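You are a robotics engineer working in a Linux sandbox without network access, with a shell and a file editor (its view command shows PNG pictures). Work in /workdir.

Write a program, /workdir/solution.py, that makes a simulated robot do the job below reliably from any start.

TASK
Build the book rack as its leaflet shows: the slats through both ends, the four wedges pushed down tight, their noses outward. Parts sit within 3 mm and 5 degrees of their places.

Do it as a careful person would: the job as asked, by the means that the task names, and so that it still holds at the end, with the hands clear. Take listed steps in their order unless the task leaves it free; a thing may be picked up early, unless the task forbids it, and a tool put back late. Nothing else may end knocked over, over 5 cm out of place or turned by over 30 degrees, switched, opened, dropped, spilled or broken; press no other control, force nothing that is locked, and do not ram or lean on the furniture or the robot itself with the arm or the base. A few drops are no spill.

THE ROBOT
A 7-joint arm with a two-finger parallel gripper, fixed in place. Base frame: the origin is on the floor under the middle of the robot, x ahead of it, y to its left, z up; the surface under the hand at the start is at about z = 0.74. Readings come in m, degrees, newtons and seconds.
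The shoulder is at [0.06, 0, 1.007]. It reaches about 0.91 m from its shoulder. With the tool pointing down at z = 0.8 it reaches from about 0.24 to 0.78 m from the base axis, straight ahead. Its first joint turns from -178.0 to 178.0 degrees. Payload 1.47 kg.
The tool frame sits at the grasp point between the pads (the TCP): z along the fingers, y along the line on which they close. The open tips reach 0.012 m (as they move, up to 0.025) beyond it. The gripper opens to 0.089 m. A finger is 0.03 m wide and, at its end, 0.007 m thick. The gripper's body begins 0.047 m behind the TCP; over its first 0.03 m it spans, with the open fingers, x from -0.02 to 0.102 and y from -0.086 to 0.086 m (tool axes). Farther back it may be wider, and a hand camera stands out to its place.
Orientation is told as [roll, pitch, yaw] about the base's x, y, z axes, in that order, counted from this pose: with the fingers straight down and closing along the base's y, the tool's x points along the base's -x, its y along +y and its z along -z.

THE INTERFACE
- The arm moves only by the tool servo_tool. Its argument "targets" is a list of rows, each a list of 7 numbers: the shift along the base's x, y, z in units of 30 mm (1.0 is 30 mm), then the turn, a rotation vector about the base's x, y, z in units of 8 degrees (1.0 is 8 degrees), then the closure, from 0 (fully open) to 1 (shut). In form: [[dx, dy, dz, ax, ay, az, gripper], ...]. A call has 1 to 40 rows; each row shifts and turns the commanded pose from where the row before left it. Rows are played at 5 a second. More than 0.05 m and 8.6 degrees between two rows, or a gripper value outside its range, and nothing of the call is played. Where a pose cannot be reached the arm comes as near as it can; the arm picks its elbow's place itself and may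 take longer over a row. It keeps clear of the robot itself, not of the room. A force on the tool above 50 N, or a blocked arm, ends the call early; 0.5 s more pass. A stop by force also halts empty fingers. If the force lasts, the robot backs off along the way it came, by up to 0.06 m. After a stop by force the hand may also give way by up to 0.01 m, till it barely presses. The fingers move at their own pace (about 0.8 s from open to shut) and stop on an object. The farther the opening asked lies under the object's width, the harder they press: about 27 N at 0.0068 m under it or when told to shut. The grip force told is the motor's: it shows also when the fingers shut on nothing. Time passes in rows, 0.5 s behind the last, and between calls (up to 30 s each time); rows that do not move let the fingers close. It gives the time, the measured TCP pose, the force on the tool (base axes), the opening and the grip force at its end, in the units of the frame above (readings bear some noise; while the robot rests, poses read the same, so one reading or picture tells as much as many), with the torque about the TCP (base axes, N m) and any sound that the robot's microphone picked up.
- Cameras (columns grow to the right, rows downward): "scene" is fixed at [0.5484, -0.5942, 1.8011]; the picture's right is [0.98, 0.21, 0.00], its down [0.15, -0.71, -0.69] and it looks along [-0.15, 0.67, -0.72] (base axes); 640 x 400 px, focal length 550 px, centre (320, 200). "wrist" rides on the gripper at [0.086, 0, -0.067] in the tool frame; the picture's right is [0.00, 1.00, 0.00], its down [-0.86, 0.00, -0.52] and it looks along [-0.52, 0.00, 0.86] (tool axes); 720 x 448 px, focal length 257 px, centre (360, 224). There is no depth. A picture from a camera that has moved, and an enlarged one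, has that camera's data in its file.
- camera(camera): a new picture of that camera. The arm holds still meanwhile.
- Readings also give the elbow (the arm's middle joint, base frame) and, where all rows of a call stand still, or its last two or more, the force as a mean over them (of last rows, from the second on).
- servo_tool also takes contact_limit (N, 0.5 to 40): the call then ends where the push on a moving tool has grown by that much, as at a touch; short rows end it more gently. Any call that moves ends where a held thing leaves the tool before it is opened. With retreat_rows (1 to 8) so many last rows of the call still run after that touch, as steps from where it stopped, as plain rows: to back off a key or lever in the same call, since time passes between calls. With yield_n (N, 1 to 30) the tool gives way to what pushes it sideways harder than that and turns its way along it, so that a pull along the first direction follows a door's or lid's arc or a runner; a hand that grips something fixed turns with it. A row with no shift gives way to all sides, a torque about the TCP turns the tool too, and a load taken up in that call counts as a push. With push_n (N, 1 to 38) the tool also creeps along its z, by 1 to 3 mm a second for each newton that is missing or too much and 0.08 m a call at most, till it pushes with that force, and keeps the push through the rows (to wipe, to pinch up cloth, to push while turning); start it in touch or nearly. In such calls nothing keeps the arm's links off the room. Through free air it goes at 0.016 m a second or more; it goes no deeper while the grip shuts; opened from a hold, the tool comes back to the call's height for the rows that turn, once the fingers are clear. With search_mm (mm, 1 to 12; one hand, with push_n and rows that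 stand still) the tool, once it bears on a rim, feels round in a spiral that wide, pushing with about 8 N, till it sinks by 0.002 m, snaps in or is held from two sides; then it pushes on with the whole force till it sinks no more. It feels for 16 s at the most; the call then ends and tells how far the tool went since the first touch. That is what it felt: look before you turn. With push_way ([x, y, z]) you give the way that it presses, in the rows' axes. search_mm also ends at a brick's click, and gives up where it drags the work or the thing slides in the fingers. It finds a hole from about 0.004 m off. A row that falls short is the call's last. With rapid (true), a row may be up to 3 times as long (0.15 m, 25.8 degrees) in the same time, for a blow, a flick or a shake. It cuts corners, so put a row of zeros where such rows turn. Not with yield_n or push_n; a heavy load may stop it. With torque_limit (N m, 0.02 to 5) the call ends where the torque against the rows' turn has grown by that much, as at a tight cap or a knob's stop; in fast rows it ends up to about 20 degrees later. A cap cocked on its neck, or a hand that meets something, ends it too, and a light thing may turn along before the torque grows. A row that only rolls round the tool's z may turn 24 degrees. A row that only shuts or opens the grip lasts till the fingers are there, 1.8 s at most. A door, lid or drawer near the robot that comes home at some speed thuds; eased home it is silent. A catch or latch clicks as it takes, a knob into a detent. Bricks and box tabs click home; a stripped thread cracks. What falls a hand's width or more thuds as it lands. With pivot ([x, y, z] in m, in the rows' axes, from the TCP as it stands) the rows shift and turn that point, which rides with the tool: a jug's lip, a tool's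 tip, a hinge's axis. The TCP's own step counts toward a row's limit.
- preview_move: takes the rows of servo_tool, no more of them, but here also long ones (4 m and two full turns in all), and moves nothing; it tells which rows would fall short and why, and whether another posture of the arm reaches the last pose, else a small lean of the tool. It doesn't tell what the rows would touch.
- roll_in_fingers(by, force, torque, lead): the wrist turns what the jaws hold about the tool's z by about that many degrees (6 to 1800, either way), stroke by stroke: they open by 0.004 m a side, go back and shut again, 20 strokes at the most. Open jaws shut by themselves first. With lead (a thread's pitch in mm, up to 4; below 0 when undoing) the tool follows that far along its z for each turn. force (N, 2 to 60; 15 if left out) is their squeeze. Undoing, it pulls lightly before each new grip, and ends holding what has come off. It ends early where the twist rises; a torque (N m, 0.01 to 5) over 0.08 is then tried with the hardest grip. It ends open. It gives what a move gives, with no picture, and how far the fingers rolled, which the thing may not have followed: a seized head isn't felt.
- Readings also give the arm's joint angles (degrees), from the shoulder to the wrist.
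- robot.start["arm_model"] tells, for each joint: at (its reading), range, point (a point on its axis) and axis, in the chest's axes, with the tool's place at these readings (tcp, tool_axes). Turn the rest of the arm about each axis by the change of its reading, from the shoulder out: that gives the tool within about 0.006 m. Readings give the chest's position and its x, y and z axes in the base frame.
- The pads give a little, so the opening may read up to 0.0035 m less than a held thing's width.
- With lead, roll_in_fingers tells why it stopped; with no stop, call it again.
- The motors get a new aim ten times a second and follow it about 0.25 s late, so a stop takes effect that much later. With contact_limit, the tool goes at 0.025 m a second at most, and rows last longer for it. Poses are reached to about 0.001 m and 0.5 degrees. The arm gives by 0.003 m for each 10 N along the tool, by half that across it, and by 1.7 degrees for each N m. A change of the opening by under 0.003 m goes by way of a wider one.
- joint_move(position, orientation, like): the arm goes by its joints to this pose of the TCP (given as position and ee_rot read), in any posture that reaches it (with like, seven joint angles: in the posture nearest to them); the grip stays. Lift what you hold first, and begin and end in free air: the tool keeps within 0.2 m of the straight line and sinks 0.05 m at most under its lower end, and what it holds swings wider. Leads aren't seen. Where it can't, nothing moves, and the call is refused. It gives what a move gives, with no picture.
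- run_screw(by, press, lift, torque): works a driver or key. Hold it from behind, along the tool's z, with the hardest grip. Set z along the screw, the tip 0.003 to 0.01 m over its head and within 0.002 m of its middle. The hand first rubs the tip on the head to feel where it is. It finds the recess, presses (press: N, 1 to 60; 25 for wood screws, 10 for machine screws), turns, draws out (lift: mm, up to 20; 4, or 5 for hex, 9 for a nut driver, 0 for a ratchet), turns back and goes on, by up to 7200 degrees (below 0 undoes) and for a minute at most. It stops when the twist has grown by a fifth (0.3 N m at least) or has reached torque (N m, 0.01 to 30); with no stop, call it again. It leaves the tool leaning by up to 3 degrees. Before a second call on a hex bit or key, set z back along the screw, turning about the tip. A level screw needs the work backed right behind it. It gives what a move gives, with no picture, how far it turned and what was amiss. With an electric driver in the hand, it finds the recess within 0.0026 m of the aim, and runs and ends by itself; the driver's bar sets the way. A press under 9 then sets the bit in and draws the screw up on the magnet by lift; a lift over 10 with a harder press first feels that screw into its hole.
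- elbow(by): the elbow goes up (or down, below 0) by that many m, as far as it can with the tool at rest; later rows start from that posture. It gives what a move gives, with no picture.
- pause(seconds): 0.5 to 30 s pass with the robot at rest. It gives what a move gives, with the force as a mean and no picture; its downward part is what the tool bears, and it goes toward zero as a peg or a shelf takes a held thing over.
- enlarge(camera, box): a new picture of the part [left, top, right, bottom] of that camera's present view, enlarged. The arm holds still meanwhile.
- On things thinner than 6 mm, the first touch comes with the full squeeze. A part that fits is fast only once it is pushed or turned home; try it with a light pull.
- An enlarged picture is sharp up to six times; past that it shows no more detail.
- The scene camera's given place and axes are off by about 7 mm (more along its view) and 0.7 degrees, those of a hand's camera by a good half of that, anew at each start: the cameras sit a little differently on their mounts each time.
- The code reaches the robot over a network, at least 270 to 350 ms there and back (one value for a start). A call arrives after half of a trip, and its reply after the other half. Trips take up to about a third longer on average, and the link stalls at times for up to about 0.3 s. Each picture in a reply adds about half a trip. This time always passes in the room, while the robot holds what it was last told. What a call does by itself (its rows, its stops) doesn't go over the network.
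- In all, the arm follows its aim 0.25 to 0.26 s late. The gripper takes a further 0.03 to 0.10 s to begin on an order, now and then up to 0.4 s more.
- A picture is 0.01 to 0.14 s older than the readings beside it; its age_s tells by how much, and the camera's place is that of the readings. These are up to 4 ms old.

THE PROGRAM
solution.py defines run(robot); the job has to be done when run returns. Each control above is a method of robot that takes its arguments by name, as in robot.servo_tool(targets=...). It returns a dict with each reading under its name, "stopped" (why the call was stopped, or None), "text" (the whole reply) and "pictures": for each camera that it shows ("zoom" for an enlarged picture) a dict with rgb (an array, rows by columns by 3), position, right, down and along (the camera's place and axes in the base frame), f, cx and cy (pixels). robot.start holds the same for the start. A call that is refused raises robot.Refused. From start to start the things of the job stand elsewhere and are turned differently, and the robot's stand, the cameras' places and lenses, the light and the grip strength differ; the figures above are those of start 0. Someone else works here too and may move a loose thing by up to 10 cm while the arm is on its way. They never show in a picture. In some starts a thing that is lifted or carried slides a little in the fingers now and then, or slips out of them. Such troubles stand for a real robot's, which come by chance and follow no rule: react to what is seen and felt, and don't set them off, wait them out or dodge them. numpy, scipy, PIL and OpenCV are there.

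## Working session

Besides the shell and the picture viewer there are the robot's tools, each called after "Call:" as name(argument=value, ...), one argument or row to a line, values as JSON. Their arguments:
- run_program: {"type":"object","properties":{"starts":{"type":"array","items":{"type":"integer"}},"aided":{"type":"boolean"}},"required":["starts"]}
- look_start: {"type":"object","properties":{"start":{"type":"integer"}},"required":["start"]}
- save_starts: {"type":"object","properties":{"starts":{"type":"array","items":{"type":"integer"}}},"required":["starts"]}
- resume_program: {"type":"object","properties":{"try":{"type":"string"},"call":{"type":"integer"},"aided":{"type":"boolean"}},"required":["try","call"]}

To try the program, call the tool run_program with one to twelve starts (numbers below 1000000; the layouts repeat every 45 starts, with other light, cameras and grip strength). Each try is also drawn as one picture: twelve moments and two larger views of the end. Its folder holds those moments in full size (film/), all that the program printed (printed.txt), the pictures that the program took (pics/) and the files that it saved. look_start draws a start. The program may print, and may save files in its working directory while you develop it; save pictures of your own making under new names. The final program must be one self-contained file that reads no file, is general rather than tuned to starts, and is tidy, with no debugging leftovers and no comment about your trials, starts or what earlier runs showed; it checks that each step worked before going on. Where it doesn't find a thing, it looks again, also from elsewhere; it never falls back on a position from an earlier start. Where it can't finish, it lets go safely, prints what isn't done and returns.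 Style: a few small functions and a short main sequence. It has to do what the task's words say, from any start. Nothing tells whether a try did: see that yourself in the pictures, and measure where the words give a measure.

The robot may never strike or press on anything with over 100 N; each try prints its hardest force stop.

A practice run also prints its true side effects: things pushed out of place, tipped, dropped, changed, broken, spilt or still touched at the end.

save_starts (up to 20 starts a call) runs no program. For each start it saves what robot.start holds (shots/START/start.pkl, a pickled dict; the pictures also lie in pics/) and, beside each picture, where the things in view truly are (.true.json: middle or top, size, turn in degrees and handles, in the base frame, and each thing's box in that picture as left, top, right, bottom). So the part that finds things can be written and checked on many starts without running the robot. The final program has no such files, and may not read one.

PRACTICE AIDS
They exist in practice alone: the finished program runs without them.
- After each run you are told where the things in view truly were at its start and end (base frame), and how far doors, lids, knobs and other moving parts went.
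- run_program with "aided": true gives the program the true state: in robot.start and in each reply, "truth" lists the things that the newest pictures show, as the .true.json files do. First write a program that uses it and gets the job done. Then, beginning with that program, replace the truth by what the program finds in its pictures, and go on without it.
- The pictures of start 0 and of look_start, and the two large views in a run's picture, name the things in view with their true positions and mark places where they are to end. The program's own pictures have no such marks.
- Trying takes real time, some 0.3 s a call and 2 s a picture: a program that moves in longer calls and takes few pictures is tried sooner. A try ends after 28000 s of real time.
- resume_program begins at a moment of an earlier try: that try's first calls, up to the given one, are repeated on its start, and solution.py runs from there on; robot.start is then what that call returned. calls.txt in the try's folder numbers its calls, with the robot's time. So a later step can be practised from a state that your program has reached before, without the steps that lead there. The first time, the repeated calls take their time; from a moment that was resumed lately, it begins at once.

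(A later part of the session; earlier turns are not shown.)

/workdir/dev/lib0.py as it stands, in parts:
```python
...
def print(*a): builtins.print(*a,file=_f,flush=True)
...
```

```bash
cd /workdir/dev; cat p7_job.py
```

```text
# ---------------------------------------------------------------- the job

ATTEMPTS = 5
SPAN = 2 * (END_HALF + SHOULDER)    # from one end's middle to the other's
TIGHT = 0.0338                      # how far a tight wedge stands out above its tenon
TENON = SLAT.corners[SLAT.corners[:, 0] > 0.06]
VIEWPOINTS = [(-0.3, 0.44, 22), (-0.15, 0.58, 35), (0.15, 0.58, 35), (0.3, 0.44, 22), (0, 0.44, 22)]
FLAT_SLAT = [shift(z=height) for height in (0.007, 0.017, 0.027)]
PROPPED_SLAT = [shift(z=0.043), pose((0, 0, 0.03), pitch=-9), pose((0, 0, 0.03), pitch=9)]
FALLEN_WEDGE = [pose((0.027, -side * 0.0085, 0.0059), pitch=90) @ pose(yaw=side * 90) for side in (-1, 1)] + [
    pose((0.027, 0, 0), pitch=-90, yaw=180), pose((0.025, 0, 0.0263), pitch=75)]


def seat(end, side):
    """The pose of a slat that is home in that end, with its x through the mortise."""
    return end @ shift(END_HALF + SHOULDER, side * MORTISE_Y, MORTISE_Z) @ pose(yaw=180)


def wedge_in(end, side, top=TIGHT, out=0.0):
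    """The pose of a wedge whose top is so far above that tenon and whose back is so far from the end."""
    return seat(end, side) @ shift(SHOULDER + 2 * END_HALF + out, 0, SLAT_HALF + top)


def over_hole(end, side, slat):
    """The pose of a wedge whose tip is just above the middle of what shows of the slat's hole."""
    wall = place(inv(wedge_in(end, side, 0)) @ slat, (HOLE_OUTER, 0, SLAT_HALF))
    if wall[0] < 0.009:
        raise Trouble("the tenon is not far enough through")
    return wedge_in(end, side, 0) @ shift(max((wall[0] - 0.0107) / 2, 0.3 * MM), wall[1], wall[2] + WEDGE_LENGTH + 0.004)


def bare_tenon(view, slat):
    """How much of a slat's tenon still shows between its shoulder and the end."""
    xs = np.arange(0.07, 0.124, 0.25 * MM)
    points = place(slat, [[(x, y * MM, SLAT_HALF) for x in xs] for y in (-12, -10, -8, 8, 10, 12)])
    colour = log_colour(view.sample(cv2.GaussianBlur(np.float32(view.rgb), (0, 0), 1), points).mean(0))
    darkening = (colour[:-6] - colour[6:]) @ (1.5, 0, -0.5) * view.shows(points[0])[6:]
    return xs[3 + darkening.argmax()] - SHOULDER if darkening.max() > 0.5 else 0.0


class Job(Hand):
    """What is known of the parts, and the leaflet's steps. A step may be taken again after a trouble."""

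    def __init__(self, robot):
        super().__init__(robot)
        self.site = self.holder = None
        self.ends = []          # the first end comes first once there is a site
        self.slats, self.wedges = [], []    # those that wait
        self.holes = {y: shift(-0.0073, y, 0.035) for y in HOLDER_HOLES}    # how a wedge stands in each
        self.fitted = {}        # by (shape, end, side): the pose in the first end's frame
        self.parts = {}         # the same in the base frame

    @property
    def rack(self):
        return self.ends[0]

    def note(self, key, frame):
        self.fitted[key], self.parts[key] = inv(self.rack) @ frame, frame

    def count(self, shape):
        return sum(key[0] is shape for key in self.fitted)

    # ---- finding the parts

    def look_around(self, attempt):
        """Survey the table, from other places at each attempt, and find every part."""
        arm, views = self.arm, []
        arm.set_opening(0.04)
        arm.rise(max(1.09 - arm.aim[2, 3], 0), 0.2)
        stray = arc((0, 0), 0.03 * (attempt > 0), [100 * attempt])[0]
        for u, v, pitch in VIEWPOINTS:
            goal = tool_pose(place(pose(yaw=-45), (u + stray[0], v + stray[1], 1.09)), -135, pitch)
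            if not views:
                arm.swing(goal)
            arm.move(goal, 0.23, rest=2)
            views.append(arm.wide_view())
        arm.lens.tint = table_tint(views[-1].rgb)
        self.survey = Survey(views)
        self.find_ends()
        self.find_wedges()
        self.find_slats(FLAT_SLAT + PROPPED_SLAT * (attempt > 0))

    def find_ends(self):
        ends = [self.survey.find(END, [shift(z=0.004)], [4, 4, 4, 3, 3, 4], self.ends) for _ in range(2)]
        if self.ends:
            ends = min((ends, ends[::-1]), key=lambda pair: np.sqrt(norm(np.subtract(pair, self.ends)[:, :3, 3], axis=1)).sum())
            ends[0][:] = facing_like(ends[0], self.rack)
            ends[1][:] = facing_like(ends[1], self.rack @ pose(yaw=180))
        self.ends = ends
        self.parts = {key: self.survey.add(key[0], self.rack @ local) for key, local in self.fitted.items()}

    def find_wedges(self):
        survey = self.survey
        holder = survey.find(HOLDER, [shift(z=0.0397)], [3, 6, 1, 0.3, 0.3, 3])
        holder[:] = min(both_ways(holder), key=lambda frame: survey.bare[cells(place(frame, WEDGE_BOARD.cloud))].mean())
        survey.add(WEDGE_BOARD, holder.copy())
        self.holder, wedges = holder, [levelled(holder) @ local for local in self.holes.values()]
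        self.wedges = [survey.add(WEDGE, wedge) for wedge in wedges if survey.likeness(WEDGE_HEAD, wedge) > 0.4]

    def find_slats(self, rests):
        self.slats = [self.survey.find(SLAT, rests, [6, 4, 4, 1, 3, 3]) for _ in range(2 - self.count(SLAT))]
        with contextlib.suppress(Trouble):
            self.survey.add(RAILS, self.survey.find(SLAT_BOARD, [shift()], [5, 5, 1, 0.3, 0.3, 3]))

    def find_fallen_wedge(self):
        rests = [shift(z=TABLE + ground) @ rest for ground in (0, 0.009) for rest in FALLEN_WEDGE]
        for guess in self.survey.guesses(WEDGE, rests, 360):
            centre, views = place(guess, WEDGE.middle), []
            for turn in (-50, 50):
                self.inspect(centre, 0.23, turn, 75, 15)
                views.append(self.arm.close_view(centre + block(0.045, 0.045, -0.01, 0.01)))
            bed = pose((*centre[:2], TABLE + relief(self.survey.things)[cells(centre)]), yaw=yaw_of(guess @ pose(pitch=-90)))
            fit = best_fit((Fit(WEDGE, way @ rest, views, [3, 3, 3, 7, 7, 7], way, self.survey.things)
                            for way in both_ways(bed) for rest in FALLEN_WEDGE), least=0.4, enough=1)
            if fit:
                return self.survey.add(WEDGE, fit.pose)
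        raise Trouble("a wedge is not to be seen")

    def calibrate(self):
        """Learn how the wrist camera sits by looking at an end from five sides."""
        end, views = min(self.ends, key=lambda end: norm(end[:2, 3] - 0.35)), []
        for turn, down, pitch, distance in ((-110, 55, -10, 0.33), (-110, 80, 20, 0.23), (0, 60, 0, 0.3),
                                            (110, 85, 25, 0.23), (110, 50, -15, 0.33)):
            self.inspect(place(end, (0, 0, 0.06)), distance, turn, down, pitch)
            views.append(self.arm.close_view(place(end, END.corners * 1.15)))
        blockers = self.others(end)
        for shifts, turns in ((5, 2), (1, 0.5), (0.5, 0.3)):
            fits = [Fit(END, end, [view], [shifts] * 3 + [turns] * 3, blockers=blockers) for view in views]
            fits = [fit for fit in fits if fit.score > 0.4]
            if len(fits) < 4:
                self.arm.lens.error = np.eye(4)
                raise Trouble("an end is not where it was")
            end = calibrate(self.arm.lens, fits)

    # ---- the first end

    def clear_site(self, site, *keep):
        """Put aside the loose parts that are in the way."""
        for shape, frames, grip in ((END, self.ends, END_GRIP), (SLAT, self.slats, SLAT_GRIP)):
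            for k, frame in enumerate(frames):
                if in_the_way(shape, frame, site) and not any(frame is kept for kept in keep):
                    goal = choose_parking(self.survey, shape, frame, shift(z=-shape.corners[:, 2].min()), grip.tool(), site)
                    self.pick(shape, frame, grip, both_ways(goal))
                    frames[k] = self.put(goal)

    def stand_first_end(self):
        if self.site is not None and (np.abs(untwist(inv(self.site) @ self.rack)) < [0.006] * 3 + [2, 2, 3]).all():
            return
        self.site = choose_site(self.survey, self.ends, self.slats)
        self.ends.sort(key=lambda end: gap_to(END, end)[cells(place(self.site, ROOM))].min())
        self.clear_site(self.site, self.rack)
        self.pick(END, self.rack, END_GRIP, both_ways(self.site))
        self.ends[0] = self.put(self.site)
        self.arm.rise(0.02, rest=2)
        self.sight(END, self.rack, [2, 2, 1, 1, 1, 2])

    # ---- the slats

    def started_slat(self, side):
        """The slat, if any, whose tip is in that mortise already."""
        home = seat(self.rack, side)
        for slat in self.slats:
            slat[:] = facing_like(slat, home)
            tip = place(inv(home) @ slat, (SLAT_TIP, 0, 0))
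            if SHOULDER < tip[0] < SLAT_TIP + 0.01 and norm(tip[1:]) < 0.015:
                return slat
        return None

    def fit_slat(self, side):
        slat = self.started_slat(side)
        if slat is None:
            if not self.fitted:
                self.stand_first_end()
            self.clear_site(self.rack, self.rack)
            out = self.bring_slat(side)
        else:
            out = -(inv(seat(self.rack, side)) @ slat)[0, 3]
            self.pick(SLAT, slat, STARTED_SLAT_GRIP)
        self.origin = None
        self.arm.go(seat(self.rack, side) @ shift(-out) @ inv(self.held), (2, 0.5, 0.5))
        self.push_slat(out + 0.002)
        slat = self.release(0.1)
        self.travel(tool_pose(place(self.rack, (0.03, 0, 0.2)), yaw_of(self.rack) + 180, 10))
        self.sight(END, self.rack, [3, 3, 0.2, 0.1, 0.5, 2])
        self.sight(SLAT, slat, [2, 1, 2, 0.5, 2, 1])
        if norm(place(inv(seat(self.rack, side)) @ slat, (SHOULDER, 0, 0)) - (SHOULDER, 0, 0)) > 0.003:
            raise Trouble("the slat is not home")
        self.note((SLAT, 0, side), slat)

    def bring_slat(self, side):
        """Fetch a slat and hold it before a mortise; returns how far it has to go."""
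        goals = [seat(self.rack, side) @ shift(-0.08)]
        self.pick(SLAT, min(self.slats, key=lambda slat: self.choose_grip(slat, SLAT_GRIP, goals)), SLAT_GRIP, goals)
        self.carry(seat(self.rack, side) @ shift(-0.085, -0.03 * side, 0.06) @ pose(pitch=-8))
        self.sight(END, self.rack, [3, 3, 0.2, 0.1, 0.1, 2])
        before = seat(self.rack, side) @ shift(-0.075)
        self.arm.move(shift(z=0.035) @ before @ inv(self.held), 0.1)
        self.arm.move(before @ inv(self.held), 0.1, rest=2)
        self.sight_load()
        return 0.06

    def push_slat(self, distance):
        """Push the lightly held slat along itself, and again with a wiggle while any of its tenon shows."""
        for wiggle in (0, 2, 2):
            start, count = self.arm.aim @ self.held, max(8, int(distance / 0.006))
            self.arm.play([start @ shift(SHOULDER + distance * min(k / count, 1))
                           @ pose(yaw=wiggle * (k < count) * np.sin(k * np.pi / 2)) @ shift(-SHOULDER) @ inv(self.held)
                           for k in range(1, count + 2)])
            self.sight_load()
            distance = bare_tenon(self.arm.close_view(place(self.carried, TENON)), self.carried) + 0.002
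            if distance < 0.0025:
                return

    # ---- the wedges

    def fit_wedge(self, which, side):
        wedge = self.seen_wedge(which, side)
        if wedge is None:
            if len(self.wedges) + self.count(WEDGE) < 4:
                self.retrieve_wedge()
            wedge = self.insert_wedge(which, side)
        self.note((WEDGE, which, side), wedge)
        self.press(wedge, wedge_in(self.ends[which], side))

    def seen_wedge(self, which, side):
        """Look at a tenon from above; returns the pose of its wedge, or None where it has none."""
        end, key = self.ends[which], (WEDGE, which, side)
        if self.fitted.pop(key, None) is not None:
            self.survey.remove(self.parts.pop(key))
        self.arm.set_opening(0.04)
        self.travel(wedge_in(end, side, 0.095) @ WEDGE_GRIP.tool())
        self.sight(END, end, [2, 2, 0.2, 0.1, 0.3, 1])
        view = self.arm.close_view(place(wedge_in(end, side, TIGHT + 0.01), WEDGE.corners))
        fit = best_fit((Fit(WEDGE_HEAD, wedge_in(end, side, top), [view], [1, 1, 3, 1, 2, 1])
                        for top in (TIGHT, TIGHT + 0.01, TIGHT + 0.02)), least=0.42, enough=0.5)
        return self.survey.add(WEDGE, fit.pose) if fit else None

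    def retrieve_wedge(self):
        """Pick a fallen wedge up with the hand leaning, and stand it in the holder."""
        wedge = self.find_fallen_wedge()
        grip = fallen_grip(wedge, 45)
        if self.choose_grip(wedge, grip, [])[0] > 100:
            rest = shift(z=MM) @ inv(grip.base)
            goal = choose_parking(self.survey, WEDGE, wedge, rest, grip.tool(pitch=45), self.rack)
            upright = min((fallen_grip(wedge, 0, yaw) for yaw in (0, 180)), key=lambda way: self.choose_grip(wedge, way, [goal]))
            self.pick(WEDGE, wedge, upright, [goal])
            wedge = self.put(goal)
        self.inspect(self.holder[:3, 3], 0.25, 0, 70, 10)
        self.sight(HOLDER, self.holder, [1, 2, 0.5, 0.2, 0.2, 1])
        cost, stands = self.tightness(0.04, []), []
        for y, yaw in itertools.product(HOLDER_HOLES, (0, 90, 180, 270)):
            stand = levelled(self.holder) @ pose((0, y, 0.035), yaw=yaw) @ shift(-0.0058)
            if all(norm((stand - other)[:3, 3]) > 0.03 for other in self.wedges):
                stands.append((cost(stand @ shift(z=0.011) @ grip.tool(pitch=45)), y, yaw, stand))
        _, y, yaw, stand = min(stands)
        self.pick(WEDGE, wedge, grip)
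        stand = self.stow(stand)
        self.holes[y] = pose((0, y, 0.043 if yaw % 180 else 0.035), yaw=yaw) @ shift(-0.0068)
        stand[:] = levelled(self.holder) @ self.holes[y]
        self.wedges.append(stand)

    def insert_wedge(self, which, side):
        arm, end, slat = self.arm, self.ends[which], self.parts[SLAT, 0, -side if which else side]
        goals = [wedge_in(end, side)]
        wedge = min(self.wedges, key=lambda wedge: self.choose_grip(wedge, WEDGE_GRIP, goals)[0] + radius(wedge[:3, 3]))
        self.pick(WEDGE, wedge, WEDGE_GRIP, goals)
        self.carry(wedge_in(end, side, WEDGE_LENGTH + 0.04, 0.03))
        self.sight(END, end, [2, 2, 0.2, 0.1, 0.3, 1])
        slat[:] = seat(end, side)
        self.sight(SLAT, slat, [1.5, 0.5, 0.3, 0.3, 1, 0.5], arm.close_view(place(slat, TENON)), slat @ shift(0.1))
        arm.move(over_hole(end, side, slat) @ inv(self.held), 0.06, rest=2)
        for dither in (0, 0, 0.6, -0.6, 1.2, -1.2):
            view = arm.close_view(place(wedge_in(end, side, WEDGE_LENGTH - 0.005), WEDGE.corners))
            self.sight_load(view)
            self.sight(SLAT, slat, [1, 0.5, 0.3, 0.3, 1, 0.5], view, slat @ shift(0.1))
            if self.feed(over_hole(end, side, slat) @ shift(y=dither * MM), (0.8, 0.25, 1.2)):
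                self.origin = None
                way = (inv(end) @ (wedge_in(end, side, WEDGE_LENGTH - 0.024, 0.4 * MM) - self.carried))[:3, 3]
                arm.move(pose(end[:3, :3] @ (way * (1, 0, 1))) @ arm.aim, 0.02, contact_limit=4)
                self.wedges = [other for other in self.wedges if other is not wedge]
                return self.release(0.04)
        raise Trouble("the wedge does not go into its hole")

    def press(self, wedge, home):
        """Push a wedge down with the shut fingertips until it is home and bears."""
        arm, tool = self.arm, home @ tool_pose((0.0215, 0, 0.0241), 180)
        arm.set_opening(0)
        arm.move(shift(z=max((wedge - home)[2, 3], 0) + 0.003) @ tool, 0.06)
        for force in (1, 1, 1.3, 1.6, 2, 2.5, 3, 5, 8):
            arm.play([arm.aim] * 14, push_n=force)
            proud = (arm.tool - tool)[2, 3]
            if proud < -0.004 or (proud < 0.001 and arm.reading["mean force"][2] > 0.5):
                break
        arm.rise(0.05)
        if abs(proud) > 0.003:
            raise Trouble("the wedge does not sit as it should")

    def tighten(self):
        for which, side in itertools.product((0, 1), (-1, 1)):
            self.fit_wedge(which, side)

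    # ---- the second end

    def fit_second_end(self):
        arm, home = self.arm, self.rack @ shift(SPAN) @ pose(yaw=180)
        started = (np.abs(untwist(inv(home @ shift(-0.025)) @ self.ends[1])) < [0.03, 0.008, 0.008, 5, 5, 8]).all()
        stations = [home @ pose((-0.11, 0, 0.016), pitch=lean) for lean in (0, -6, 6)]
        self.pick(END, self.ends[1], END_GRIP, [] if started else [way for pair in map(both_ways, stations) for way in pair])
        self.turn_for(home)
        if not started:
            home = self.bring_second_end(home, min(stations, key=lambda station: strain(station @ inv(self.held))))
        self.ends[1], self.load = self.survey.add(END, self.carried), None
        arm.set_opening(0.022)
        self.sight(END, self.ends[1], [1.5, 2, 0.3, 0.3, 0.3, 1], arm.wide_view())
        off = (inv(home) @ self.ends[1])[:3, 3]
        if abs(off[1]) > 0.003 and not started:
            raise Trouble("the second end is not in line with the slats")
        arm.rise(MM)
        arm.move(pose((0.006 - off[0]) * home[:3, 0]) @ arm.aim, 0.03)
        self.ends[1][:] = home @ shift(0.003)
        arm.set_opening(0.04)
        arm.rise(0.08)
        self.inspect(place(self.rack, (SPAN / 2, 0, 0.06)), 0.3, wrap(2 * (yaw_of(self.rack) + 90 - bearing(home[:3, 3]))) / 2, 75, 15)
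        view = arm.wide_view()
        for end in self.ends:
            self.sight(END, end, [3, 2, 0.3, 0.3, 1, 2], view)
        if norm(place(inv(self.rack), self.ends[1][:3, 3]) - (SPAN, 0, 0)) > 0.004:
            raise Trouble("the second end is not home")

    def bring_second_end(self, home, station):
        """Stand the held end before the tenons; returns its home, corrected by where they point."""
        self.carry(station)
        view, slats = self.arm.wide_view(), [self.parts[SLAT, 0, side] for side in (-1, 1)]
        for slat in slats:
            slat[:] = facing_like(slat, home)
            self.sight(SLAT, slat, [2, 2, 1, 0.3, 1, 1], view)
        home = home @ shift(*np.mean([place(inv(home) @ slat, (-SHOULDER - END_HALF, 0, 0))[:2] for slat in slats], axis=0))
        self.origin = None
        self.arm.move(station @ inv(self.held), 0.1)
        self.arm.move(home @ shift(-0.061, 0, 0.014) @ inv(self.held), 0.06)
        self.lower(home @ shift(-0.061))
        return home


def run(robot):
    job = Job(robot)
    steps = [("finding the parts", job.calibrate), ("the first end", job.stand_first_end),
             ("the first slat", job.fit_slat, -1), ("the second slat", job.fit_slat, 1),
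             ("the first wedge", job.fit_wedge, 0, -1), ("the second wedge", job.fit_wedge, 0, 1),
             ("the second end", job.fit_second_end),
             ("the third wedge", job.fit_wedge, 1, -1), ("the fourth wedge", job.fit_wedge, 1, 1),
             ("tightening the wedges", job.tighten)]
    for done, (name, step, *details) in enumerate(steps):
        for attempt in range(ATTEMPTS):
            try:
                job.look_around(attempt)
                step(*details)
                break
            except Trouble as trouble:
                print(f"{name}: {trouble}")
                job.let_go(trouble)
        else:
            print("Not done:", ", ".join(step[0] for step in steps[done:]))
            return
    job.arm.rise(0.1)
    print("The rack is built.")
```

```bash
cd /workdir/runs; ls; ls 032_start10 | head -80; sed -n 40,125p 032_start10/log.txt | cut -c1-240
```

```text
002_start1
003_start0
004_start11
005_start1
006_start1
007_start11
008_start1
009_start0
009_start12
009_start13
009_start14
009_start17
009_start6
010_start11
010_start12
010_start17
011_start11
012_start11
013_start11
014_start11
015_start11
016_start11
017_start11
018_start11
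019_start11
020_start11
021_start11
022_start11
023_start11
024_start11
025_start11
026_start11
027_start11
028_start0
028_start1
028_start2
028_start3
028_start4
028_start5
028_start6
028_start7
028_start8
028_start9
029_start0
030_start1
030_start10
030_start12
030_start13
030_start16
030_start2
030_start3
030_start4
030_start5
030_start6
030_start7
030_start8
031_start11
032_start1
032_start10
032_start12
032_start13
calls.txt
film.png
fit001.jpg
fit002.jpg
fit003.jpg
fit004.jpg
fit005.jpg
fit006.jpg
fit007.jpg
fit008.jpg
fit009.jpg
fit010.jpg
fit011.jpg
fit012.jpg
fit013.jpg
fit014.jpg
fit015.jpg
fit016.jpg
fit017.jpg
fit018.jpg
fit019.jpg
fit020.jpg
fit021.jpg
fit022.jpg
fit023.jpg
fit024.jpg
fit025.jpg
fit026.jpg
fit027.jpg
fit028.jpg
fit029.jpg
fit030.jpg
fit031.jpg
fit032.jpg
fit033.jpg
fit034.jpg
fit035.jpg
fit036.jpg
fit037.jpg
fit038.jpg
fit039.jpg
fit040.jpg
fit041.jpg
fit042.jpg
fit043.jpg
fit044.jpg
fit045.jpg
fit046.jpg
fit047.jpg
fit048.jpg
fit049.jpg
fit050.jpg
fit051.jpg
fit052.jpg
fit053.jpg
fit054.jpg
fit055.jpg
fit056.jpg
fit057.jpg
fit058.jpg
fit059.jpg
fit060.jpg
fit061.jpg
fit062.jpg
fit063.jpg
fit064.jpg
fit065.jpg
fit066.jpg
fit067.jpg
fit068.jpg
fit069.jpg
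fit070.jpg
fit071.jpg
fit072.jpg
fit073.jpg
fit074.jpg
fit075.jpg
fit076.jpg
fit077.jpg
fit078.jpg
 > pick an end [ 345.4 453.1 741.1 0.1 -0.1 -147.8] c55
   route z 1090..1090..917 goal [345.5 453.4 899.1 -57.8 -0.1 -0.1] turn 77 bend 0
   fit 17 an end 0.65 off [-0.3 -0.3 -0.3 0.1 0.2 -0.1] pose [ 345.5 453.5 740.9 0.2 0.1 -147.9]
   held: width 0.0179 grip 27.1 [ 0. -0. 83. 180. 0. -90.]
 > put [324. 424. 740. 0. 0. 10.] c62
  > carry [324. 424. 740. 0. 0. 10.] c62
   route z 849..851..851 goal [324. 424. 823. -80. -0. -0.] turn -22 bend 40
   fit 18 an end 0.61 off [-0.3 1. -0.3 0.1 0.1 0. ] pose [323.6 424.3 768.1 0.2 0.1 10.1]
   c67 t152 servo 4 {'contact_limit': 3} at [324.5 422.4 824.6] [0.0, 0.0, -80.0] F [0.4, -0.6, -2.3]  w 0.0179 stopped in row 4: TOUCH 
   fit 19 an end 0.66 off [ 0.7 -0.3 -0.5 -0.4 -0.1 -0.1] pose [324.7 423.2 740.8 -0.3 -0. 10. ]
> look_around 0 c71
   survey end 0.62 end 0.64 holder 0.55 slat 0.73 slat 0.68 board 0.60 | t180
   ends [324.6 423. 741. -0.1 0.2 10. ] [529.4 255.7 746.9 -4.6 0. 110.7] slats [201.1 664.8 767.1 -0.6 0.2 63.7] [276.2 627.6 767.1 -0.2 0.2 63.6] wedges 4
> fit_slat -1 c84
 > stand_first_end c84
 > pick a slat [ 201.1 664.8 767.1 0.6 -0.2 -116.3] c84
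   route z 1090..1090..915 goal [ 200.9 664.9 886.3 -116.3 -0.2 0.6] turn 19 bend 0
   fit 20 a slat 0.76 off [ 0.3 -0.2 0.5 -0.2 0.2 -0.1] pose [ 200.7 664.6 767.6 0.5 0.1 -116.4]
   held: width 0.0424 grip 8.0 [ -0. 0. 19.2 180. 0. 180. ]
 > carry [ 507.3 391.6 845.5 0.1 -8.2 -170. ] c91
   route z 803..864..864 goal [ 509.9 392.1 864.4 -170. -8.2 0.1] turn -54 bend 98
   fit 21 a slat 0.71 off [ 0.5 -0.2 0. -0.1 -0.5 0. ] pose [ 506.1 392.4 845.  0.2 -8.5 -169.7]
   fit 22 an end 0.70 off [-0.2 0.2 0.1 0.1 -0. 0.1] pose [324.3 423.2 741.1 -0. 0.2 10.1]
   fit 23 a slat 0.73 off [ 0.3 -0. 0.1 -0. 0.1 -0. ] pose [ 489.6 419.5 785.4 -0.  0.2 -169.7]
 > push_slat 0.062 c101
   fit 24 a slat 0.57 off [-0. -0. 0.1 0. -0.4 0. ] pose [ 416.4 406. 785.1 0. -0.6 -169.8]
   bare 0.3
   route z 916..941..941 goal [ 354.5 428.8 941. -169.9 10.  0. ] turn -0 bend 0
   fit 25 an end 0.74 off [-1. -0.4 0. 0. -0.1 -0.6] pose [323.4 422.7 741.2 -0. 0.1 9.5]
   fit 26 a slat 0.75 off [ 0.1 0.6 -0.5 0.1 -1.2 -0.2] pose [ 416.8 405.7 784.8 0.2 -1.8 -170. ]
> look_around 0 c110
   survey end 0.58 end 0.64 holder 0.54 slat 0.66 board 0.63 | t249
   ends [323.4 422.2 741.2 -0.1 0.2 9.6] [529.3 255.4 746.9 -4.6 0.1 110.7] slats [276.4 627.3 767.2 -0.8 0.1 63.6] wedges 4
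> fit_slat 1 c123
 > pick a slat [ 276.4 627.3 767.2 0.8 -0.1 -116.4] c123
   route z 1090..1090..915 goal [ 276.2 627.4 886.4 -116.4 -0.1 0.8] turn 19 bend 0
   fit 27 a slat 0.76 off [ 0.2 -0. 0.4 -0.1 0.1 0. ] pose [ 276.3 627.1 767.6 0.6 0. -116.4]
   held: width 0.0419 grip 7.5 [ -0. 0. 19.2 180. 0. 180. ]
 > carry [ 484.7 513.7 845.6 0.1 -8.2 -170.4] c130
   route z 803..865..865 goal [ 487.4 514.1 864.5 -170.4 -8.2 0.1] turn -54 bend 57
   fit 28 a slat 0.72 off [ 0.2 -0.1 -0.7 0. -0.2 -0.1] pose [ 484.1 513.1 844.9 -0.1 -8.3 -170.1]
   fit 29 an end 0.78 off [-0.1 0.2 0. 0. -0. 0. ] pose [323.3 422.4 741.2 -0.1 0.2 9.6]
   fit 30 a slat 0.76 off [-0. -0. 0.3 0. -0. -0. ] pose [ 480.2 483.5 786.5 -0.3 -0.5 -170.2]
 > push_slat 0.062 c140
   fit 31 a slat 0.70 off [-0.1 -0. 0.4 0. -0.5 0.3] pose [ 403.7 469.9 785.1 -0.2 -0.9 -169.5]
   bare 31.3
   fit 32 a slat 0.66 off [-0.1 -0. -0.4 0. 0.4 0. ] pose [ 370.9 464.2 785.4 -0. -0.5 -170.1]
   bare 21.5
   fit 33 a slat 0.57 off [-0. 0. -0.1 0. 0.1 -0. ] pose [ 348. 460.2 785.6 -0. -0.4 -169.7]
   bare 0.5
   route z 916..941..941 goal [ 353.3 427.9 941.1 -170.4 10.  0. ] turn -0 bend 0
   fit 34 an end 0.11 off [-2.5 -0.2 0. -0. -0.1 -1.1] pose [320.9 421.8 741.2 -0.1 0. 8.6]
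PRINT the second slat: an end is not where it was
> let_go an end is not where it was c154
> look_around 1 c156
   survey end 0.15 end 0.64 end 0.15 end 0.55 holder 0.54 slat 0.70 board 0.65 | t329
   ends [266.4 411.6 741.2 0. -0. 10.3] [529.3 255.6 746.9 -4.6 0.1 110.7] slats [347.7 459.7 784.2 -0.3 1. 10.2] wedges 4
> fit_slat 1 c169
 > pick a slat [ 347.7 459.7 784.2 0.3 -1. -169.8] c169
   route z 1090..1090..915 goal [ 348.1 459.9 903.4 -169.8 -1.  0.3] turn -35 bend 0
   fit 35 a slat 0.76 off [-0.5 -0.4 0.1 0. -0. 0. ] pose [ 348.1 460.2 784.3 0.3 -1.1 -169.8]
   held: width 0.042 grip 7.5 [ -0. 0. 19.2 180. 0. 180. ]
 > push_slat 0.0016467379408807697 c178
   fit 36 a slat 0.57 off [ 0.1 -0.2 0.3 -0. -0.4 -0. ] pose [ 346.3 459.5 786.  0.2 -0.2 -169.7]
   bare -0.2
   route z 916..941..941 goal [ 295.9 416.9 941.2 -169.7 10.  0. ] turn -0 bend 0
   fit 37 an end 0.76 off [-1.8 -0.1 0.1 -0. 0. -0.1] pose [264.6 411.1 741.2 -0. 0. 10.3]
   fit 38 a slat 0.76 off [-0.4 0. -1.9 -0.1 -1.6 0.2] pose [ 346.7 459.8 784.2 0.1 -1.8 -169.5]
> look_around 0 c187
   survey end 0.54 end 0.64 holder 0.54 board 0.64 | t386
   ends [264.9 410.8 741. -0.1 -0. 10.3] [529.5 255.5 746.8 -4.6 0.1 110.7] slats wedges 4
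> fit_wedge 0 -1 c200
   route z 1090..1090..918 goal [240.7 373.2 885.1 10.3 -0. -0.1] turn 145 bend 0
   fit 39 an end 0.73 off [-0.3 0.4 0.1 0.1 0. -0.1] pose [264.6 411.2 741.1 -0.1 -0. 10.2]
   fit 40 a wedge 0.19 off [ 0. 0.5 -0.5 0.1 0. 0.3] pose [ 261.7 376.7 825.5 0.1 0. -169.5]
   fit 41 a wedge 0.15 off [-0.2 0.7 0.5 -0. -0. 0.3] pose [ 261.9 376.5 836.5 0. -0. -169.5]
   fit 42 a wedge 0.11 off [-0.1 0.8 0.5 0. 0. 0.2] pose [ 261.9 376.4 846.5 0.1 0. -169.6]
 > insert_wedge 0 -1 c204
  > pick a wedge [611.1 184. 814.9 0. 0. -47.6] c204
   route z 918..918..918 goal [ 625.6 168.1 872.9 -227.6 -0.  0. ] turn -238 bend 0
   fit 43 a wedge 0.65 off [-0.4 -0.1 0.5 0.1 -0.6 0.1] pose [610.8 184.1 815.4 0.1 -0.6 -47.5]
   held: width 0.0119 grip 28.2 [-21.5 0. -2. 180. 0. -0. ]
  > carry [ 232. 371.9 896.2 0.1 0. -169.8] c212
   route z 858..943..915 goal [210.9 368.1 894.2 10.2 -0. -0.1] turn 238 bend 226
   fit 44 a wedge 0.58 off [-0. 0.4 -1.4 -0. 0.3 -0. ] pose [ 231.2 372.5 916.1 0.2 0.1 -169.4]
   fit 45 an end 0.72 off [0. 0.3 0.1 0. 0.1 0. ] pose [264.6 411.5 741.2 -0.1 0.1 10.3]
```

```bash
cd /workdir/runs; for d in 031_start11 032_start*; do echo $d; grep -E "held: width 0.04|bare|push_slat" $d/log.txt | cut -c1-60 | tr '\n' '|'; echo; done; n=$(grep -n "PRINT the second slat" 032_start1/log.txt | cut -d: -f1); sed -n "$((n-18)),$((n+18))p" 032_start1/log.txt | cut -c1-200
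```

```text
031_start11
   held: width 0.0418 grip 3.6 [ 0. 0. 19.2 180. 0. 180. ]| > push_slat 0.062 c101|   bare -1.7|   held: width 0.0422 grip 5.1 [ 0. 0. 19.2 180. 0. 180. ]| > push_slat 0.062 c153|   bare -0.2|
032_start1
   held: width 0.042 grip 7.8 [ -0. 0. 19.2 180. 0. 180. ]| > push_slat 0.062 c109|   bare -1.2|   held: width 0.0422 grip 8.4 [ -0. 0. 19.2 180. 0. 180. ]| > push_slat 0.062 c146|   bare 0.3|   held: width 0.042 grip 7.8 [ -0. 0. 19.2 180. 0. 180. ]| > push_slat 0.00410393082407713 c178|   bare -2.2|
032_start10
   held: width 0.0424 grip 8.0 [ -0. 0. 19.2 180. 0. 180. ]| > push_slat 0.062 c101|   bare 0.3|   held: width 0.0419 grip 7.5 [ -0. 0. 19.2 180. 0. 180. ]| > push_slat 0.062 c140|   bare 31.3|   bare 21.5|   bare 0.5|   held: width 0.042 grip 7.5 [ -0. 0. 19.2 180. 0. 180. ]| > push_slat 0.0016467379408807697 c178|   bare -0.2|
032_start12
   held: width 0.042 grip 6.1 [ -0. 0. 19.2 180. 0. 180. ]| > push_slat 0.062 c84|   bare 0.0|   held: width 0.0421 grip 6.1 [ -0. 0. 19.2 180. 0. 180. ]| > push_slat 0.062 c121|   bare -0.2|
032_start13
   held: width 0.0419 grip 8.3 [ -0. 0. 19.2 180. 0. 180. ]| > push_slat 0.062 c86|   bare 2.0|   bare -0.7|   held: width 0.0417 grip 7.6 [-15.1 0. 24.5 180. -10. 180.| > push_slat 0.062 c129|   bare -2.0|
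   survey end 0.51 end 0.54 holder 0.48 slat 0.63 board 0.56 | t272
   ends [473.9 423.4 740.7 -0.1 -0.3 133.6] [177.6 428.3 741. 0.1 0.1 -74.6] slats [ 64.1 660.5 767.1 -0.7 0.1 48. ] wedges 4
> fit_slat 1 c131
 > pick a slat [ 64.1 660.5 767.1 0.7 -0.1 -132. ] c131
   route z 1090..1090..915 goal [ 64. 660.7 886.2 -132. -0.1 0.7] turn 3 bend 0
   fit 31 a slat 0.68 off [ 0.2 -0.1 0.2 -0.2 0.5 -0.2] pose [ 64. 660.4 767.3 0.6 0.4 -132.1]
   held: width 0.0422 grip 8.4 [ -0. 0. 19.2 180. 0. 180. ]
 > carry [308.5 505.3 846.5 0.1 -7.7 -46.4] c138
   route z 804..865..865 goal [306.7 507.2 865.4 -46.4 -7.7 0.1] turn 86 bend 57
   fit 32 a slat 0.64 off [-0.1 -0.1 -0.8 -0.1 -0.5 0.2] pose [307.9 505. 845.4 -0. -8. -46.5]
   fit 33 an end 0.71 off [ 0.5 0.1 -0.1 0. 0. -0.9] pose [473.4 423.6 740.6 -0.1 -0.3 132.7]
   fit 34 a slat 0.65 off [-0. 0. 0.4 -0. -0.2 -0. ] pose [337.4 521.7 786.8 0.2 0.1 -47.4]
 > push_slat 0.062 c146
   fit 35 a slat 0.51 off [-0.1 -0.1 0.2 0. 0. -0.1] pose [389.7 464.2 786.8 0.1 0.2 -47.5]
   bare 0.3
   route z 916..941..941 goal [453.5 444.7 940.8 -47.3 10. 0. ] turn 0 bend 0
   fit 36 an end 0.70 off [-2.9 1.5 -0. 0.1 0.2 1.7] pose [474.3 420.5 740.6 -0. -0.1 134.4]
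   fit 37 a slat 0.69 off [-0.3 0.1 -1.8 -0.1 -2.2 0.2] pose [389.3 464.5 785. 0. -2. -47.3]
PRINT the second slat: the slat is not home
> let_go the slat is not home c155
> look_around 1 c157
   survey end 0.47 end 0.52 holder 0.50 slat 0.65 board 0.58 | t346
   ends [474.4 420.6 740.4 -0.2 -0.2 134.5] [177.6 428.4 741. 0.3 0.1 -74.6] slats [389.5 464.7 783.8 -0.2 1.3 132.6] wedges 4
> fit_slat 1 c170
 > pick a slat [389.5 464.7 783.8 0.2 -1.3 -47.4] c170
   route z 1090..1090..915 goal [389.2 464.9 902.9 -47.4 -1.3 0.2] turn 88 bend 0
   fit 38 a slat 0.66 off [ 0.1 -0.3 1.3 -0.1 0.1 0. ] pose [389.3 464.4 785.1 0.2 -1.3 -47.4]
   held: width 0.042 grip 7.8 [ -0. 0. 19.2 180. 0. 180. ]
 > push_slat 0.00410393082407713 c178
   fit 39 a slat 0.49 off [-0.2 -0.2 -0.6 -0. -1.4 -0. ] pose [389.8 459.2 784.6 0.3 -1.3 -45.7]
   bare -2.2
   route z 916..941..941 goal [453.4 441.1 940.5 -45.5 10. 0. ] turn 0 bend 0
   fit 40 an end 0.70 off [-1.6 0.5 0. 0.1 -0. 0.3] pose [475.2 419.1 740.4 -0.1 -0.2 134.8]
   fit 41 a slat 0.69 off [-0.6 0.1 -0.8 -0. -1. 0.2] pose [389.5 459.6 784. 0.4 -2.3 -45.5]
> look_around 0 c187
   survey end 0.48 end 0.54 holder 0.49 board 0.57 | t403
   ends [474.9 419.1 740.5 -0. -0.3 135. ] [177.3 428.4 740.9 0.3 0.1 -74.6] slats wedges 4
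```

```bash
cd /workdir/runs; n=$(grep -n "PRINT the fourth" 032_start13/log.txt | cut -d: -f1); sed -n "$((n-42)),$((n+52))p" 032_start13/log.txt | cut -c1-170
```

```text
   survey end 0.47 end 0.49 holder 0.58 board 0.60 | t648
   ends [324.7 322.4 740.9 -0.4 0.1 20.4] [ 491.6 382.8 741. -0.5 0.1 -160. ] slats wedges 1
> fit_wedge 1 1 c327
   route z 1090..1090..918 goal [ 531.7 361. 884.8 -160.  0.1 -0.5] turn -25 bend 0
   fit 73 an end 0.70 off [-0.1 -0.1 0. 0.2 -0.1 -0.5] pose [ 491.7 383. 741. -0.3 0. -160.5]
   fit 74 a wedge 0.28 off [ 0.3 -0.8 -1.3 0.2 -0. -0.2] pose [511.9 353.8 824.3 0.4 -0. 19.3]
   fit 75 a wedge 0.21 off [-0.2 -0.7 2.6 -0.1 0. -0.5] pose [511.4 353.7 838.2 0.2 0. 19.1]
   fit 76 a wedge 0.19 off [-0.2 -0.9 0.6 -0.1 -0. -0.3] pose [511.5 353.5 846.3 0.2 -0. 19.2]
 > insert_wedge 1 1 c331
  > pick a wedge [733.3 160.4 813.9 0. 0. -35.3] c331
   route z 918..918..918 goal [ 750.9 148. 871.9 -215.3 0.  0. ] turn -55 bend 57
   fit 77 a wedge 0.61 off [-1.3 0.6 1.3 -0.2 -0.9 0.2] pose [732.6 161.6 815.2 -0.2 -0.9 -35.1]
   held: width 0.012 grip 28.0 [-21.5 0. -2. 180. 0. -0. ]
  > carry [539.7 364.2 895.9 0.3 -0. 19.5] c339
   route z 857..894..894 goal [ 560. 371.4 893.9 -160.5 0. -0.3] turn 55 bend 57
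   fit 78 a wedge 0.62 off [ 1. 0.4 0.3 0.1 1.2 -0.1] pose [539.6 364.3 894.8 0.5 1. 19.4]
   fit 79 an end 0.72 off [-0. 0.1 -0. 0.1 -0.1 0.1] pose [ 491.7 382.9 741. -0.2 -0.1 -160.3]
   fit 80 a slat 0.63 off [-0.2 -0.2 -1. 0. -0.6 -0.1] pose [419.1 321.5 785.1 0.2 -0.5 19.6]
   fit 81 a wedge 0.63 off [ 1. -0. 0.3 0. 0.8 0. ] pose [513.5 354.8 860.1 0.4 0.9 19.7]
   fit 82 a slat 0.72 off [-0.4 -0.1 -0.2 0. -0.2 -0. ] pose [418.7 321.3 784.9 0.2 -0.6 19.6]
  > feed [513.2 354.6 860.1 0.2 0.1 19.7] (0.8, 0.25, 1.2) c346
   c352 t690 servo 6 {'contact_limit': 3} at [531.2 361.5 855.3] [-0.1, 1.8, -160.2] F [0.8, -0.1, 1.6]  w 0.012 stopped in row 4: TOUCH 
   fit 83 a wedge 0.65 off [ 0.5 0. -0.2 -0.2 1. 0. ] pose [514.2 354. 859.6 0.1 1. 19.7]
   fit 84 a slat 0.71 off [-0.3 -0.4 -0.2 0. -0.1 -0.1] pose [418.5 320.9 784.7 0.2 -0.7 19.5]
  > feed [513.2 354.1 860.2 0.2 0.1 19.7] (0.8, 0.25, 1.2) c354
   c356 t695 servo 6 {'contact_limit': 3} at [532.1 361. 853.5] [0.0, 3.1, -160.3] F [-2.1, -0.3, 0.1]  w 0.012 stopped in row 5: TOUCH 
   fit 85 a wedge 0.65 off [ 0.1 0. 0.1 -0.1 0. 0. ] pose [514.3 354. 860.2 0.5 0.1 19.7]
   fit 86 a slat 0.71 off [-0.3 -0. -0.1 -0. -0. 0. ] pose [418.3 320.8 784.6 0.2 -0.8 19.5]
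  > feed [512.9 354.7 860.2 0.2 0.1 19.7] (0.8, 0.25, 1.2) c358
   c361 t700 servo 6 {'contact_limit': 3} at [530.5 360.6 855.8] [-0.5, 2.7, -160.3] F [1.9, 0.6, 0.3]  w 0.012 stopped in row 4: TOUCH 
   fit 87 a wedge 0.66 off [ 0. -0. -0.1 -0. 0.5 0. ] pose [513. 353.4 860. -0. 0.2 19.8]
   fit 88 a slat 0.77 off [-0.8 -0.4 -0.3 0. -0.2 -0. ] pose [417.7 320.1 784.2 0.2 -1. 19.5]
  > feed [513. 353. 860.3 0.2 0.1 19.7] (0.8, 0.25, 1.2) c363
   c366 t706 servo 6 {'contact_limit': 3} at [531.3 359. 855.7] [0.0, 3.2, -160.2] F [0.6, 0.0, -0.2]  w 0.012 stopped in row 4: TOUCH 
   fit 89 a wedge 0.66 off [ 0.3 0. 0.3 -0.1 0.5 0. ] pose [513.8 353.8 860.9 0.4 0.6 19.8]
   fit 90 a slat 0.68 off [ 0. 0. 0. -0. 0. -0.] pose [417.7 320.2 784.3 0.2 -1. 19.5]
  > feed [512.4 354.8 860.2 0.2 0.1 19.7] (0.8, 0.25, 1.2) c368
   c372 t713 servo 6 {'contact_limit': 3} at [530. 360. 855.6] [-0.5, 3.7, -160.3] F [1.1, -0.3, 0.4]  w 0.012 stopped in row 4: TOUCH 
   fit 91 a wedge 0.66 off [ 0.2 0. 0.1 0. 0.2 -0. ] pose [512.4 354.9 859.9 0.3 -0.2 19.7]
   fit 92 a slat 0.76 off [-0.3 0.1 -0.2 -0. -0.1 -0. ] pose [417.4 320.2 784.1 0.2 -1.1 19.5]
  > feed [513.1 352.5 860.3 0.2 0.1 19.7] (0.8, 0.25, 1.2) c374
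   c383 t725 servo 6 {'contact_limit': 3} at [530.7 358. 856. ] [-0.4, 4.2, -160.3] F [-0.2, 0.2, 0.9]  w 0.012 stopped in row 4: TOUCH 
PRINT the fourth wedge: the wedge does not go into its hole
> let_go the wedge does not go into its hole c384
 > stow [732.6 161.6 815.2 -0.2 -0.9 -35.1] c384
  > carry [732.3 162. 848.2 -0.2 -0.9 -35.1] c384
   route z 943..943..858 goal [ 747.3 151. 847.1 -215.1 5.1 -0.1] turn -55 bend 40
   fit 93 a wedge 0.52 off [-1.2 0.1 0. -0.1 -1.2 -0. ] pose [731.8 163.3 857.3 -0.2 -1.8 -35.1]
  > feed [732.3 162. 848.2 -0.2 -0.9 -35.1] (0.6, 0.4, 0.6) c388
   c391 t739 servo 6 {'contact_limit': 3} at [748.4 149.9 833.7] [-0.2, 3.6, 144.8] F [0.3, -0.7, -0.1]  w 0.012  
   c392 t741 servo 4 {'contact_limit': 3} at [748.2 149.6 824.8] [-0.2, 3.5, 144.8] F [-0.2, 0.2, -0.1]  w 0.012  
> look_around 1 c396
   survey end 0.49 end 0.48 holder 0.62 board 0.63 | t772
   ends [322.1 322.3 740.8 -0.3 0.2 19.7] [ 489.5 381.4 740.7 -0.5 0.1 -160.4] slats wedges 1
> fit_wedge 1 1 c409
   route z 1090..1090..918 goal [ 529.4 359.2 884.5 -160.4 0.1 -0.5] turn -25 bend 0
   fit 94 an end 0.71 off [-0.4 -0.1 0.1 0.2 -0.1 -0.5] pose [ 489.8 381.6 740.8 -0.3 0. -160.9]
   fit 95 a wedge 0.29 off [ 0.3 -0.6 -1.2 0.2 -0. -0.2] pose [509.7 352.5 824.3 0.5 -0. 19. ]
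   fit 96 a wedge 0.23 off [-0.2 -0.7 1.4 -0.1 -0. -0.3] pose [509.3 352.2 836.9 0.1 -0. 18.9]
   fit 97 a wedge 0.20 off [-0. -0.7 1.5 -0. -0. -0.1] pose [509.5 352.2 847. 0.2 -0. 19. ]
 > insert_wedge 1 1 c413
  > pick a wedge [732.3 160.7 813.5 0. 0. -35.3] c413
   route z 918..918..918 goal [ 749.9 148.2 871.6 -215.3 -0.  0. ] turn -55 bend 57
   fit 98 a wedge 0.63 off [-1.1 0.4 1. 0.3 -1. 0.2] pose [731.7 161.6 814.5 0.3 -1. -35.1]
   held: width 0.0119 grip 28.0 [-21.5 0. -2. 180. 0. -0. ]
  > carry [537.7 362.5 895.7 0.3 -0. 19.1] c420
   route z 857..894..894 goal [ 558. 369.6 893.7 -160.9 0. -0.3] turn 54 bend 57
   fit 99 a wedge 0.64 off [-0.2 0.3 -0.5 -0. -0.3 -0. ] pose [535.9 362.5 895.3 0.1 -0.4 19.2]
   fit 100 an end 0.73 off [ 0.2 0.2 0. 0.1 -0.1 0.1] pose [ 489.7 381.3 740.9 -0.2 -0.1 -160.8]
   fit 101 a slat 0.62 off [-0.1 -0.2 -0.9 0. -0.5 -0.1] pose [416.5 320.5 785. 0.2 -0.4 19.2]
   fit 102 a wedge 0.68 off [ 1.1 0. 1.1 0. 0.4 -0. ] pose [511.4 353.9 861.4 0.3 0.4 19.6]
   fit 103 a slat 0.70 off [ 0. -0. 0. -0. -0. 0.] pose [416.6 320.6 785. 0.2 -0.4 19.2]
  > feed [511. 353.3 859.9 0.2 0.1 19.2] (0.8, 0.25, 1.2) c427
   c431 t810 servo 6 {'contact_limit': 3} at [530.5 359.2 841.5] [-0.1, 0.0, -160.8] F [0.2, -0.1, -0.7]  w 0.0119  
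   c432 t812 servo 5 {'contact_limit': 4} at [530.3 359.5 830. ] [-0.1, -0.1, -160.8] F [-1.4, -0.5, -0.3]  w 0.0119  
 > press [510.7 353. 832.6 0.1 0.2 19.2] [509.2 353. 825.5 0.2 0.1 19.2] c434
   c437 t822 servo 14 {'push_n': 1} at [528.3 359.7 852.4] [-0.1, -0.1, -160.8] F [0.9, -0.2, 0.5] [-0.21, 0.07, -0.15] w 0.0001  
   c438 t826 servo 14 {'push_n': 1} at [528.3 359.9 849.4] [-0.1, -0.1, -160.8] F [-0.3, -0.3, 0.2] [-0.03, 0.15, 0.68] w 0.0001  
> look_around 0 c439
   survey end 0.46 end 0.48 holder 0.62 board 0.61 | t851
   ends [322.1 322. 740.9 -0.3 0.1 19.9] [ 489.4 380.9 741. -0.5 0. -160.4] slats wedges 0
> tighten c452
 > fit_wedge 0 -1 c452
   route z 1090..1090..918 goal [304.6 281.3 885.1 19.9 0.1 -0.3] turn 155 bend 0
   fit 104 an end 0.70 off [-0.3 -0.7 0.2 0.2 -0. -0.8] pose [322. 321.3 741.1 -0.1 0. 19.1]
   fit 105 a wedge 0.74 off [ 1. -0.2 1.3 0.1 -0.8 0.1] pose [ 323.4 287.2 827.3 0.2 -0.8 -160.7]
  > press [ 323.4 287.2 827.3 0.2 -0.8 -160.7] [ 324.3 287.3 826.  0.1 -0. -160.9] c456
   c459 t872 servo 14 {'push_n': 1} at [302.7 280.8 849.4] [-0.3, -0.1, 19.3] F [0.3, -0.6, 1.4] [0.04, 0.01, 0.03] w 0.0  
   c460 t876 servo 14 {'push_n': 1} at [302.6 280.9 849.2] [-0.3, 0.0, 19.3] F [-0.5, -0.2, 0.6] [-0.2, -0.19, 1.04] w 0.0  
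 > fit_wedge 0 1 c461
   route z 918..918..918 goal [282.4 342.7 885.1 19.1 0. -0.1] turn -0 bend 0
   fit 106 an end 0.71 off [-0.3 0.2 0.1 0.1 -0.1 0. ] pose [321.7 321.4 741.2 0. -0.1 19.2]
   fit 107 a wedge 0.71 off [ 1.1 -0. 1.9 0.1 -0.8 0. ] pose [ 301.2 349.2 827.9 0.1 -0.7 -160.8]
  > press [ 301.2 349.2 827.9 0.1 -0.7 -160.8] [ 302.2 349.6 826. -0.  0.1 -160.8] c466
   c469 t892 servo 14 {'push_n': 1} at [282.1 341.7 849.3] [0.0, 0.0, 19.2] F [0.4, -0.2, 0.3] [0.0, -0.04, 0.04] w 0.0002  
```

```bash
cd /workdir/runs/032_start13; cat /workdir/dev/viz.py | head -40; rm -f /tmp/m.png; python3 -c "
import cv2,numpy as np
ims=[cv2.imread('fit%03d.jpg'%n) for n in (78,81,87,91,99,102)]
print([i.shape for i in ims])
ims=[cv2.resize(i,(720,448)) for i in ims]
cv2.imwrite('/tmp/m.png',np.vstack([np.hstack(ims[k:k+2]) for k in (0,2,4)]))"; ls pics | head -5; ls pics | wc -l
```

```text
import numpy as np,cv2
def overlay(fit,k=0,zoom=1,crop=False,label=''):
    if not fit.lines: return np.zeros((100,100,3),'u1')
    l=fit.lines[k]; im=cv2.resize(np.ascontiguousarray(l.view.rgb[...,::-1]),None,fx=zoom,fy=zoom,interpolation=cv2.INTER_CUBIC)
    px=(l.view.project(l.points@fit.pose[:3,:3].T+fit.pose[:3,3])+0.5)*zoom-0.5
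    for p,v in zip(px,fit.edges[k][1]):
        cv2.circle(im,tuple((p*16).round().astype(int).tolist()),18,(0,255,0) if v>0.3 else (0,0,255),-1,cv2.LINE_AA,4)
    if crop:
        a=np.maximum(px.min(0)-30,0).astype(int); b=(px.max(0)+30).astype(int); im=im[a[1]:b[1],a[0]:b[0]].copy()
    cv2.putText(im,'%s %.2f'%(label,fit.score),(3,14),0,0.5,(0,255,255),1)
    return im
def sheet(ims,cols,w,h,out='/tmp/m.png'):
    M=np.zeros((h*((len(ims)+cols-1)//cols),w*cols,3),'u1')
    for k,im in enumerate(ims):
        s=min(w/im.shape[1],h/im.shape[0]); im=cv2.resize(im,(min(w,int(im.shape[1]*s)),min(h,int(im.shape[0]*s))),interpolation=cv2.INTER_AREA)
        M[k//cols*h:k//cols*h+im.shape[0],k%cols*w:k%cols*w+im.shape[1]]=im
    cv2.imwrite(out,M)
[(448, 720, 3), (448, 720, 3), (448, 720, 3), (448, 720, 3), (448, 720, 3), (448, 720, 3)]
0ls: cannot access 'pics': No such file or directory
ls: cannot access 'pics': No such file or directory
```

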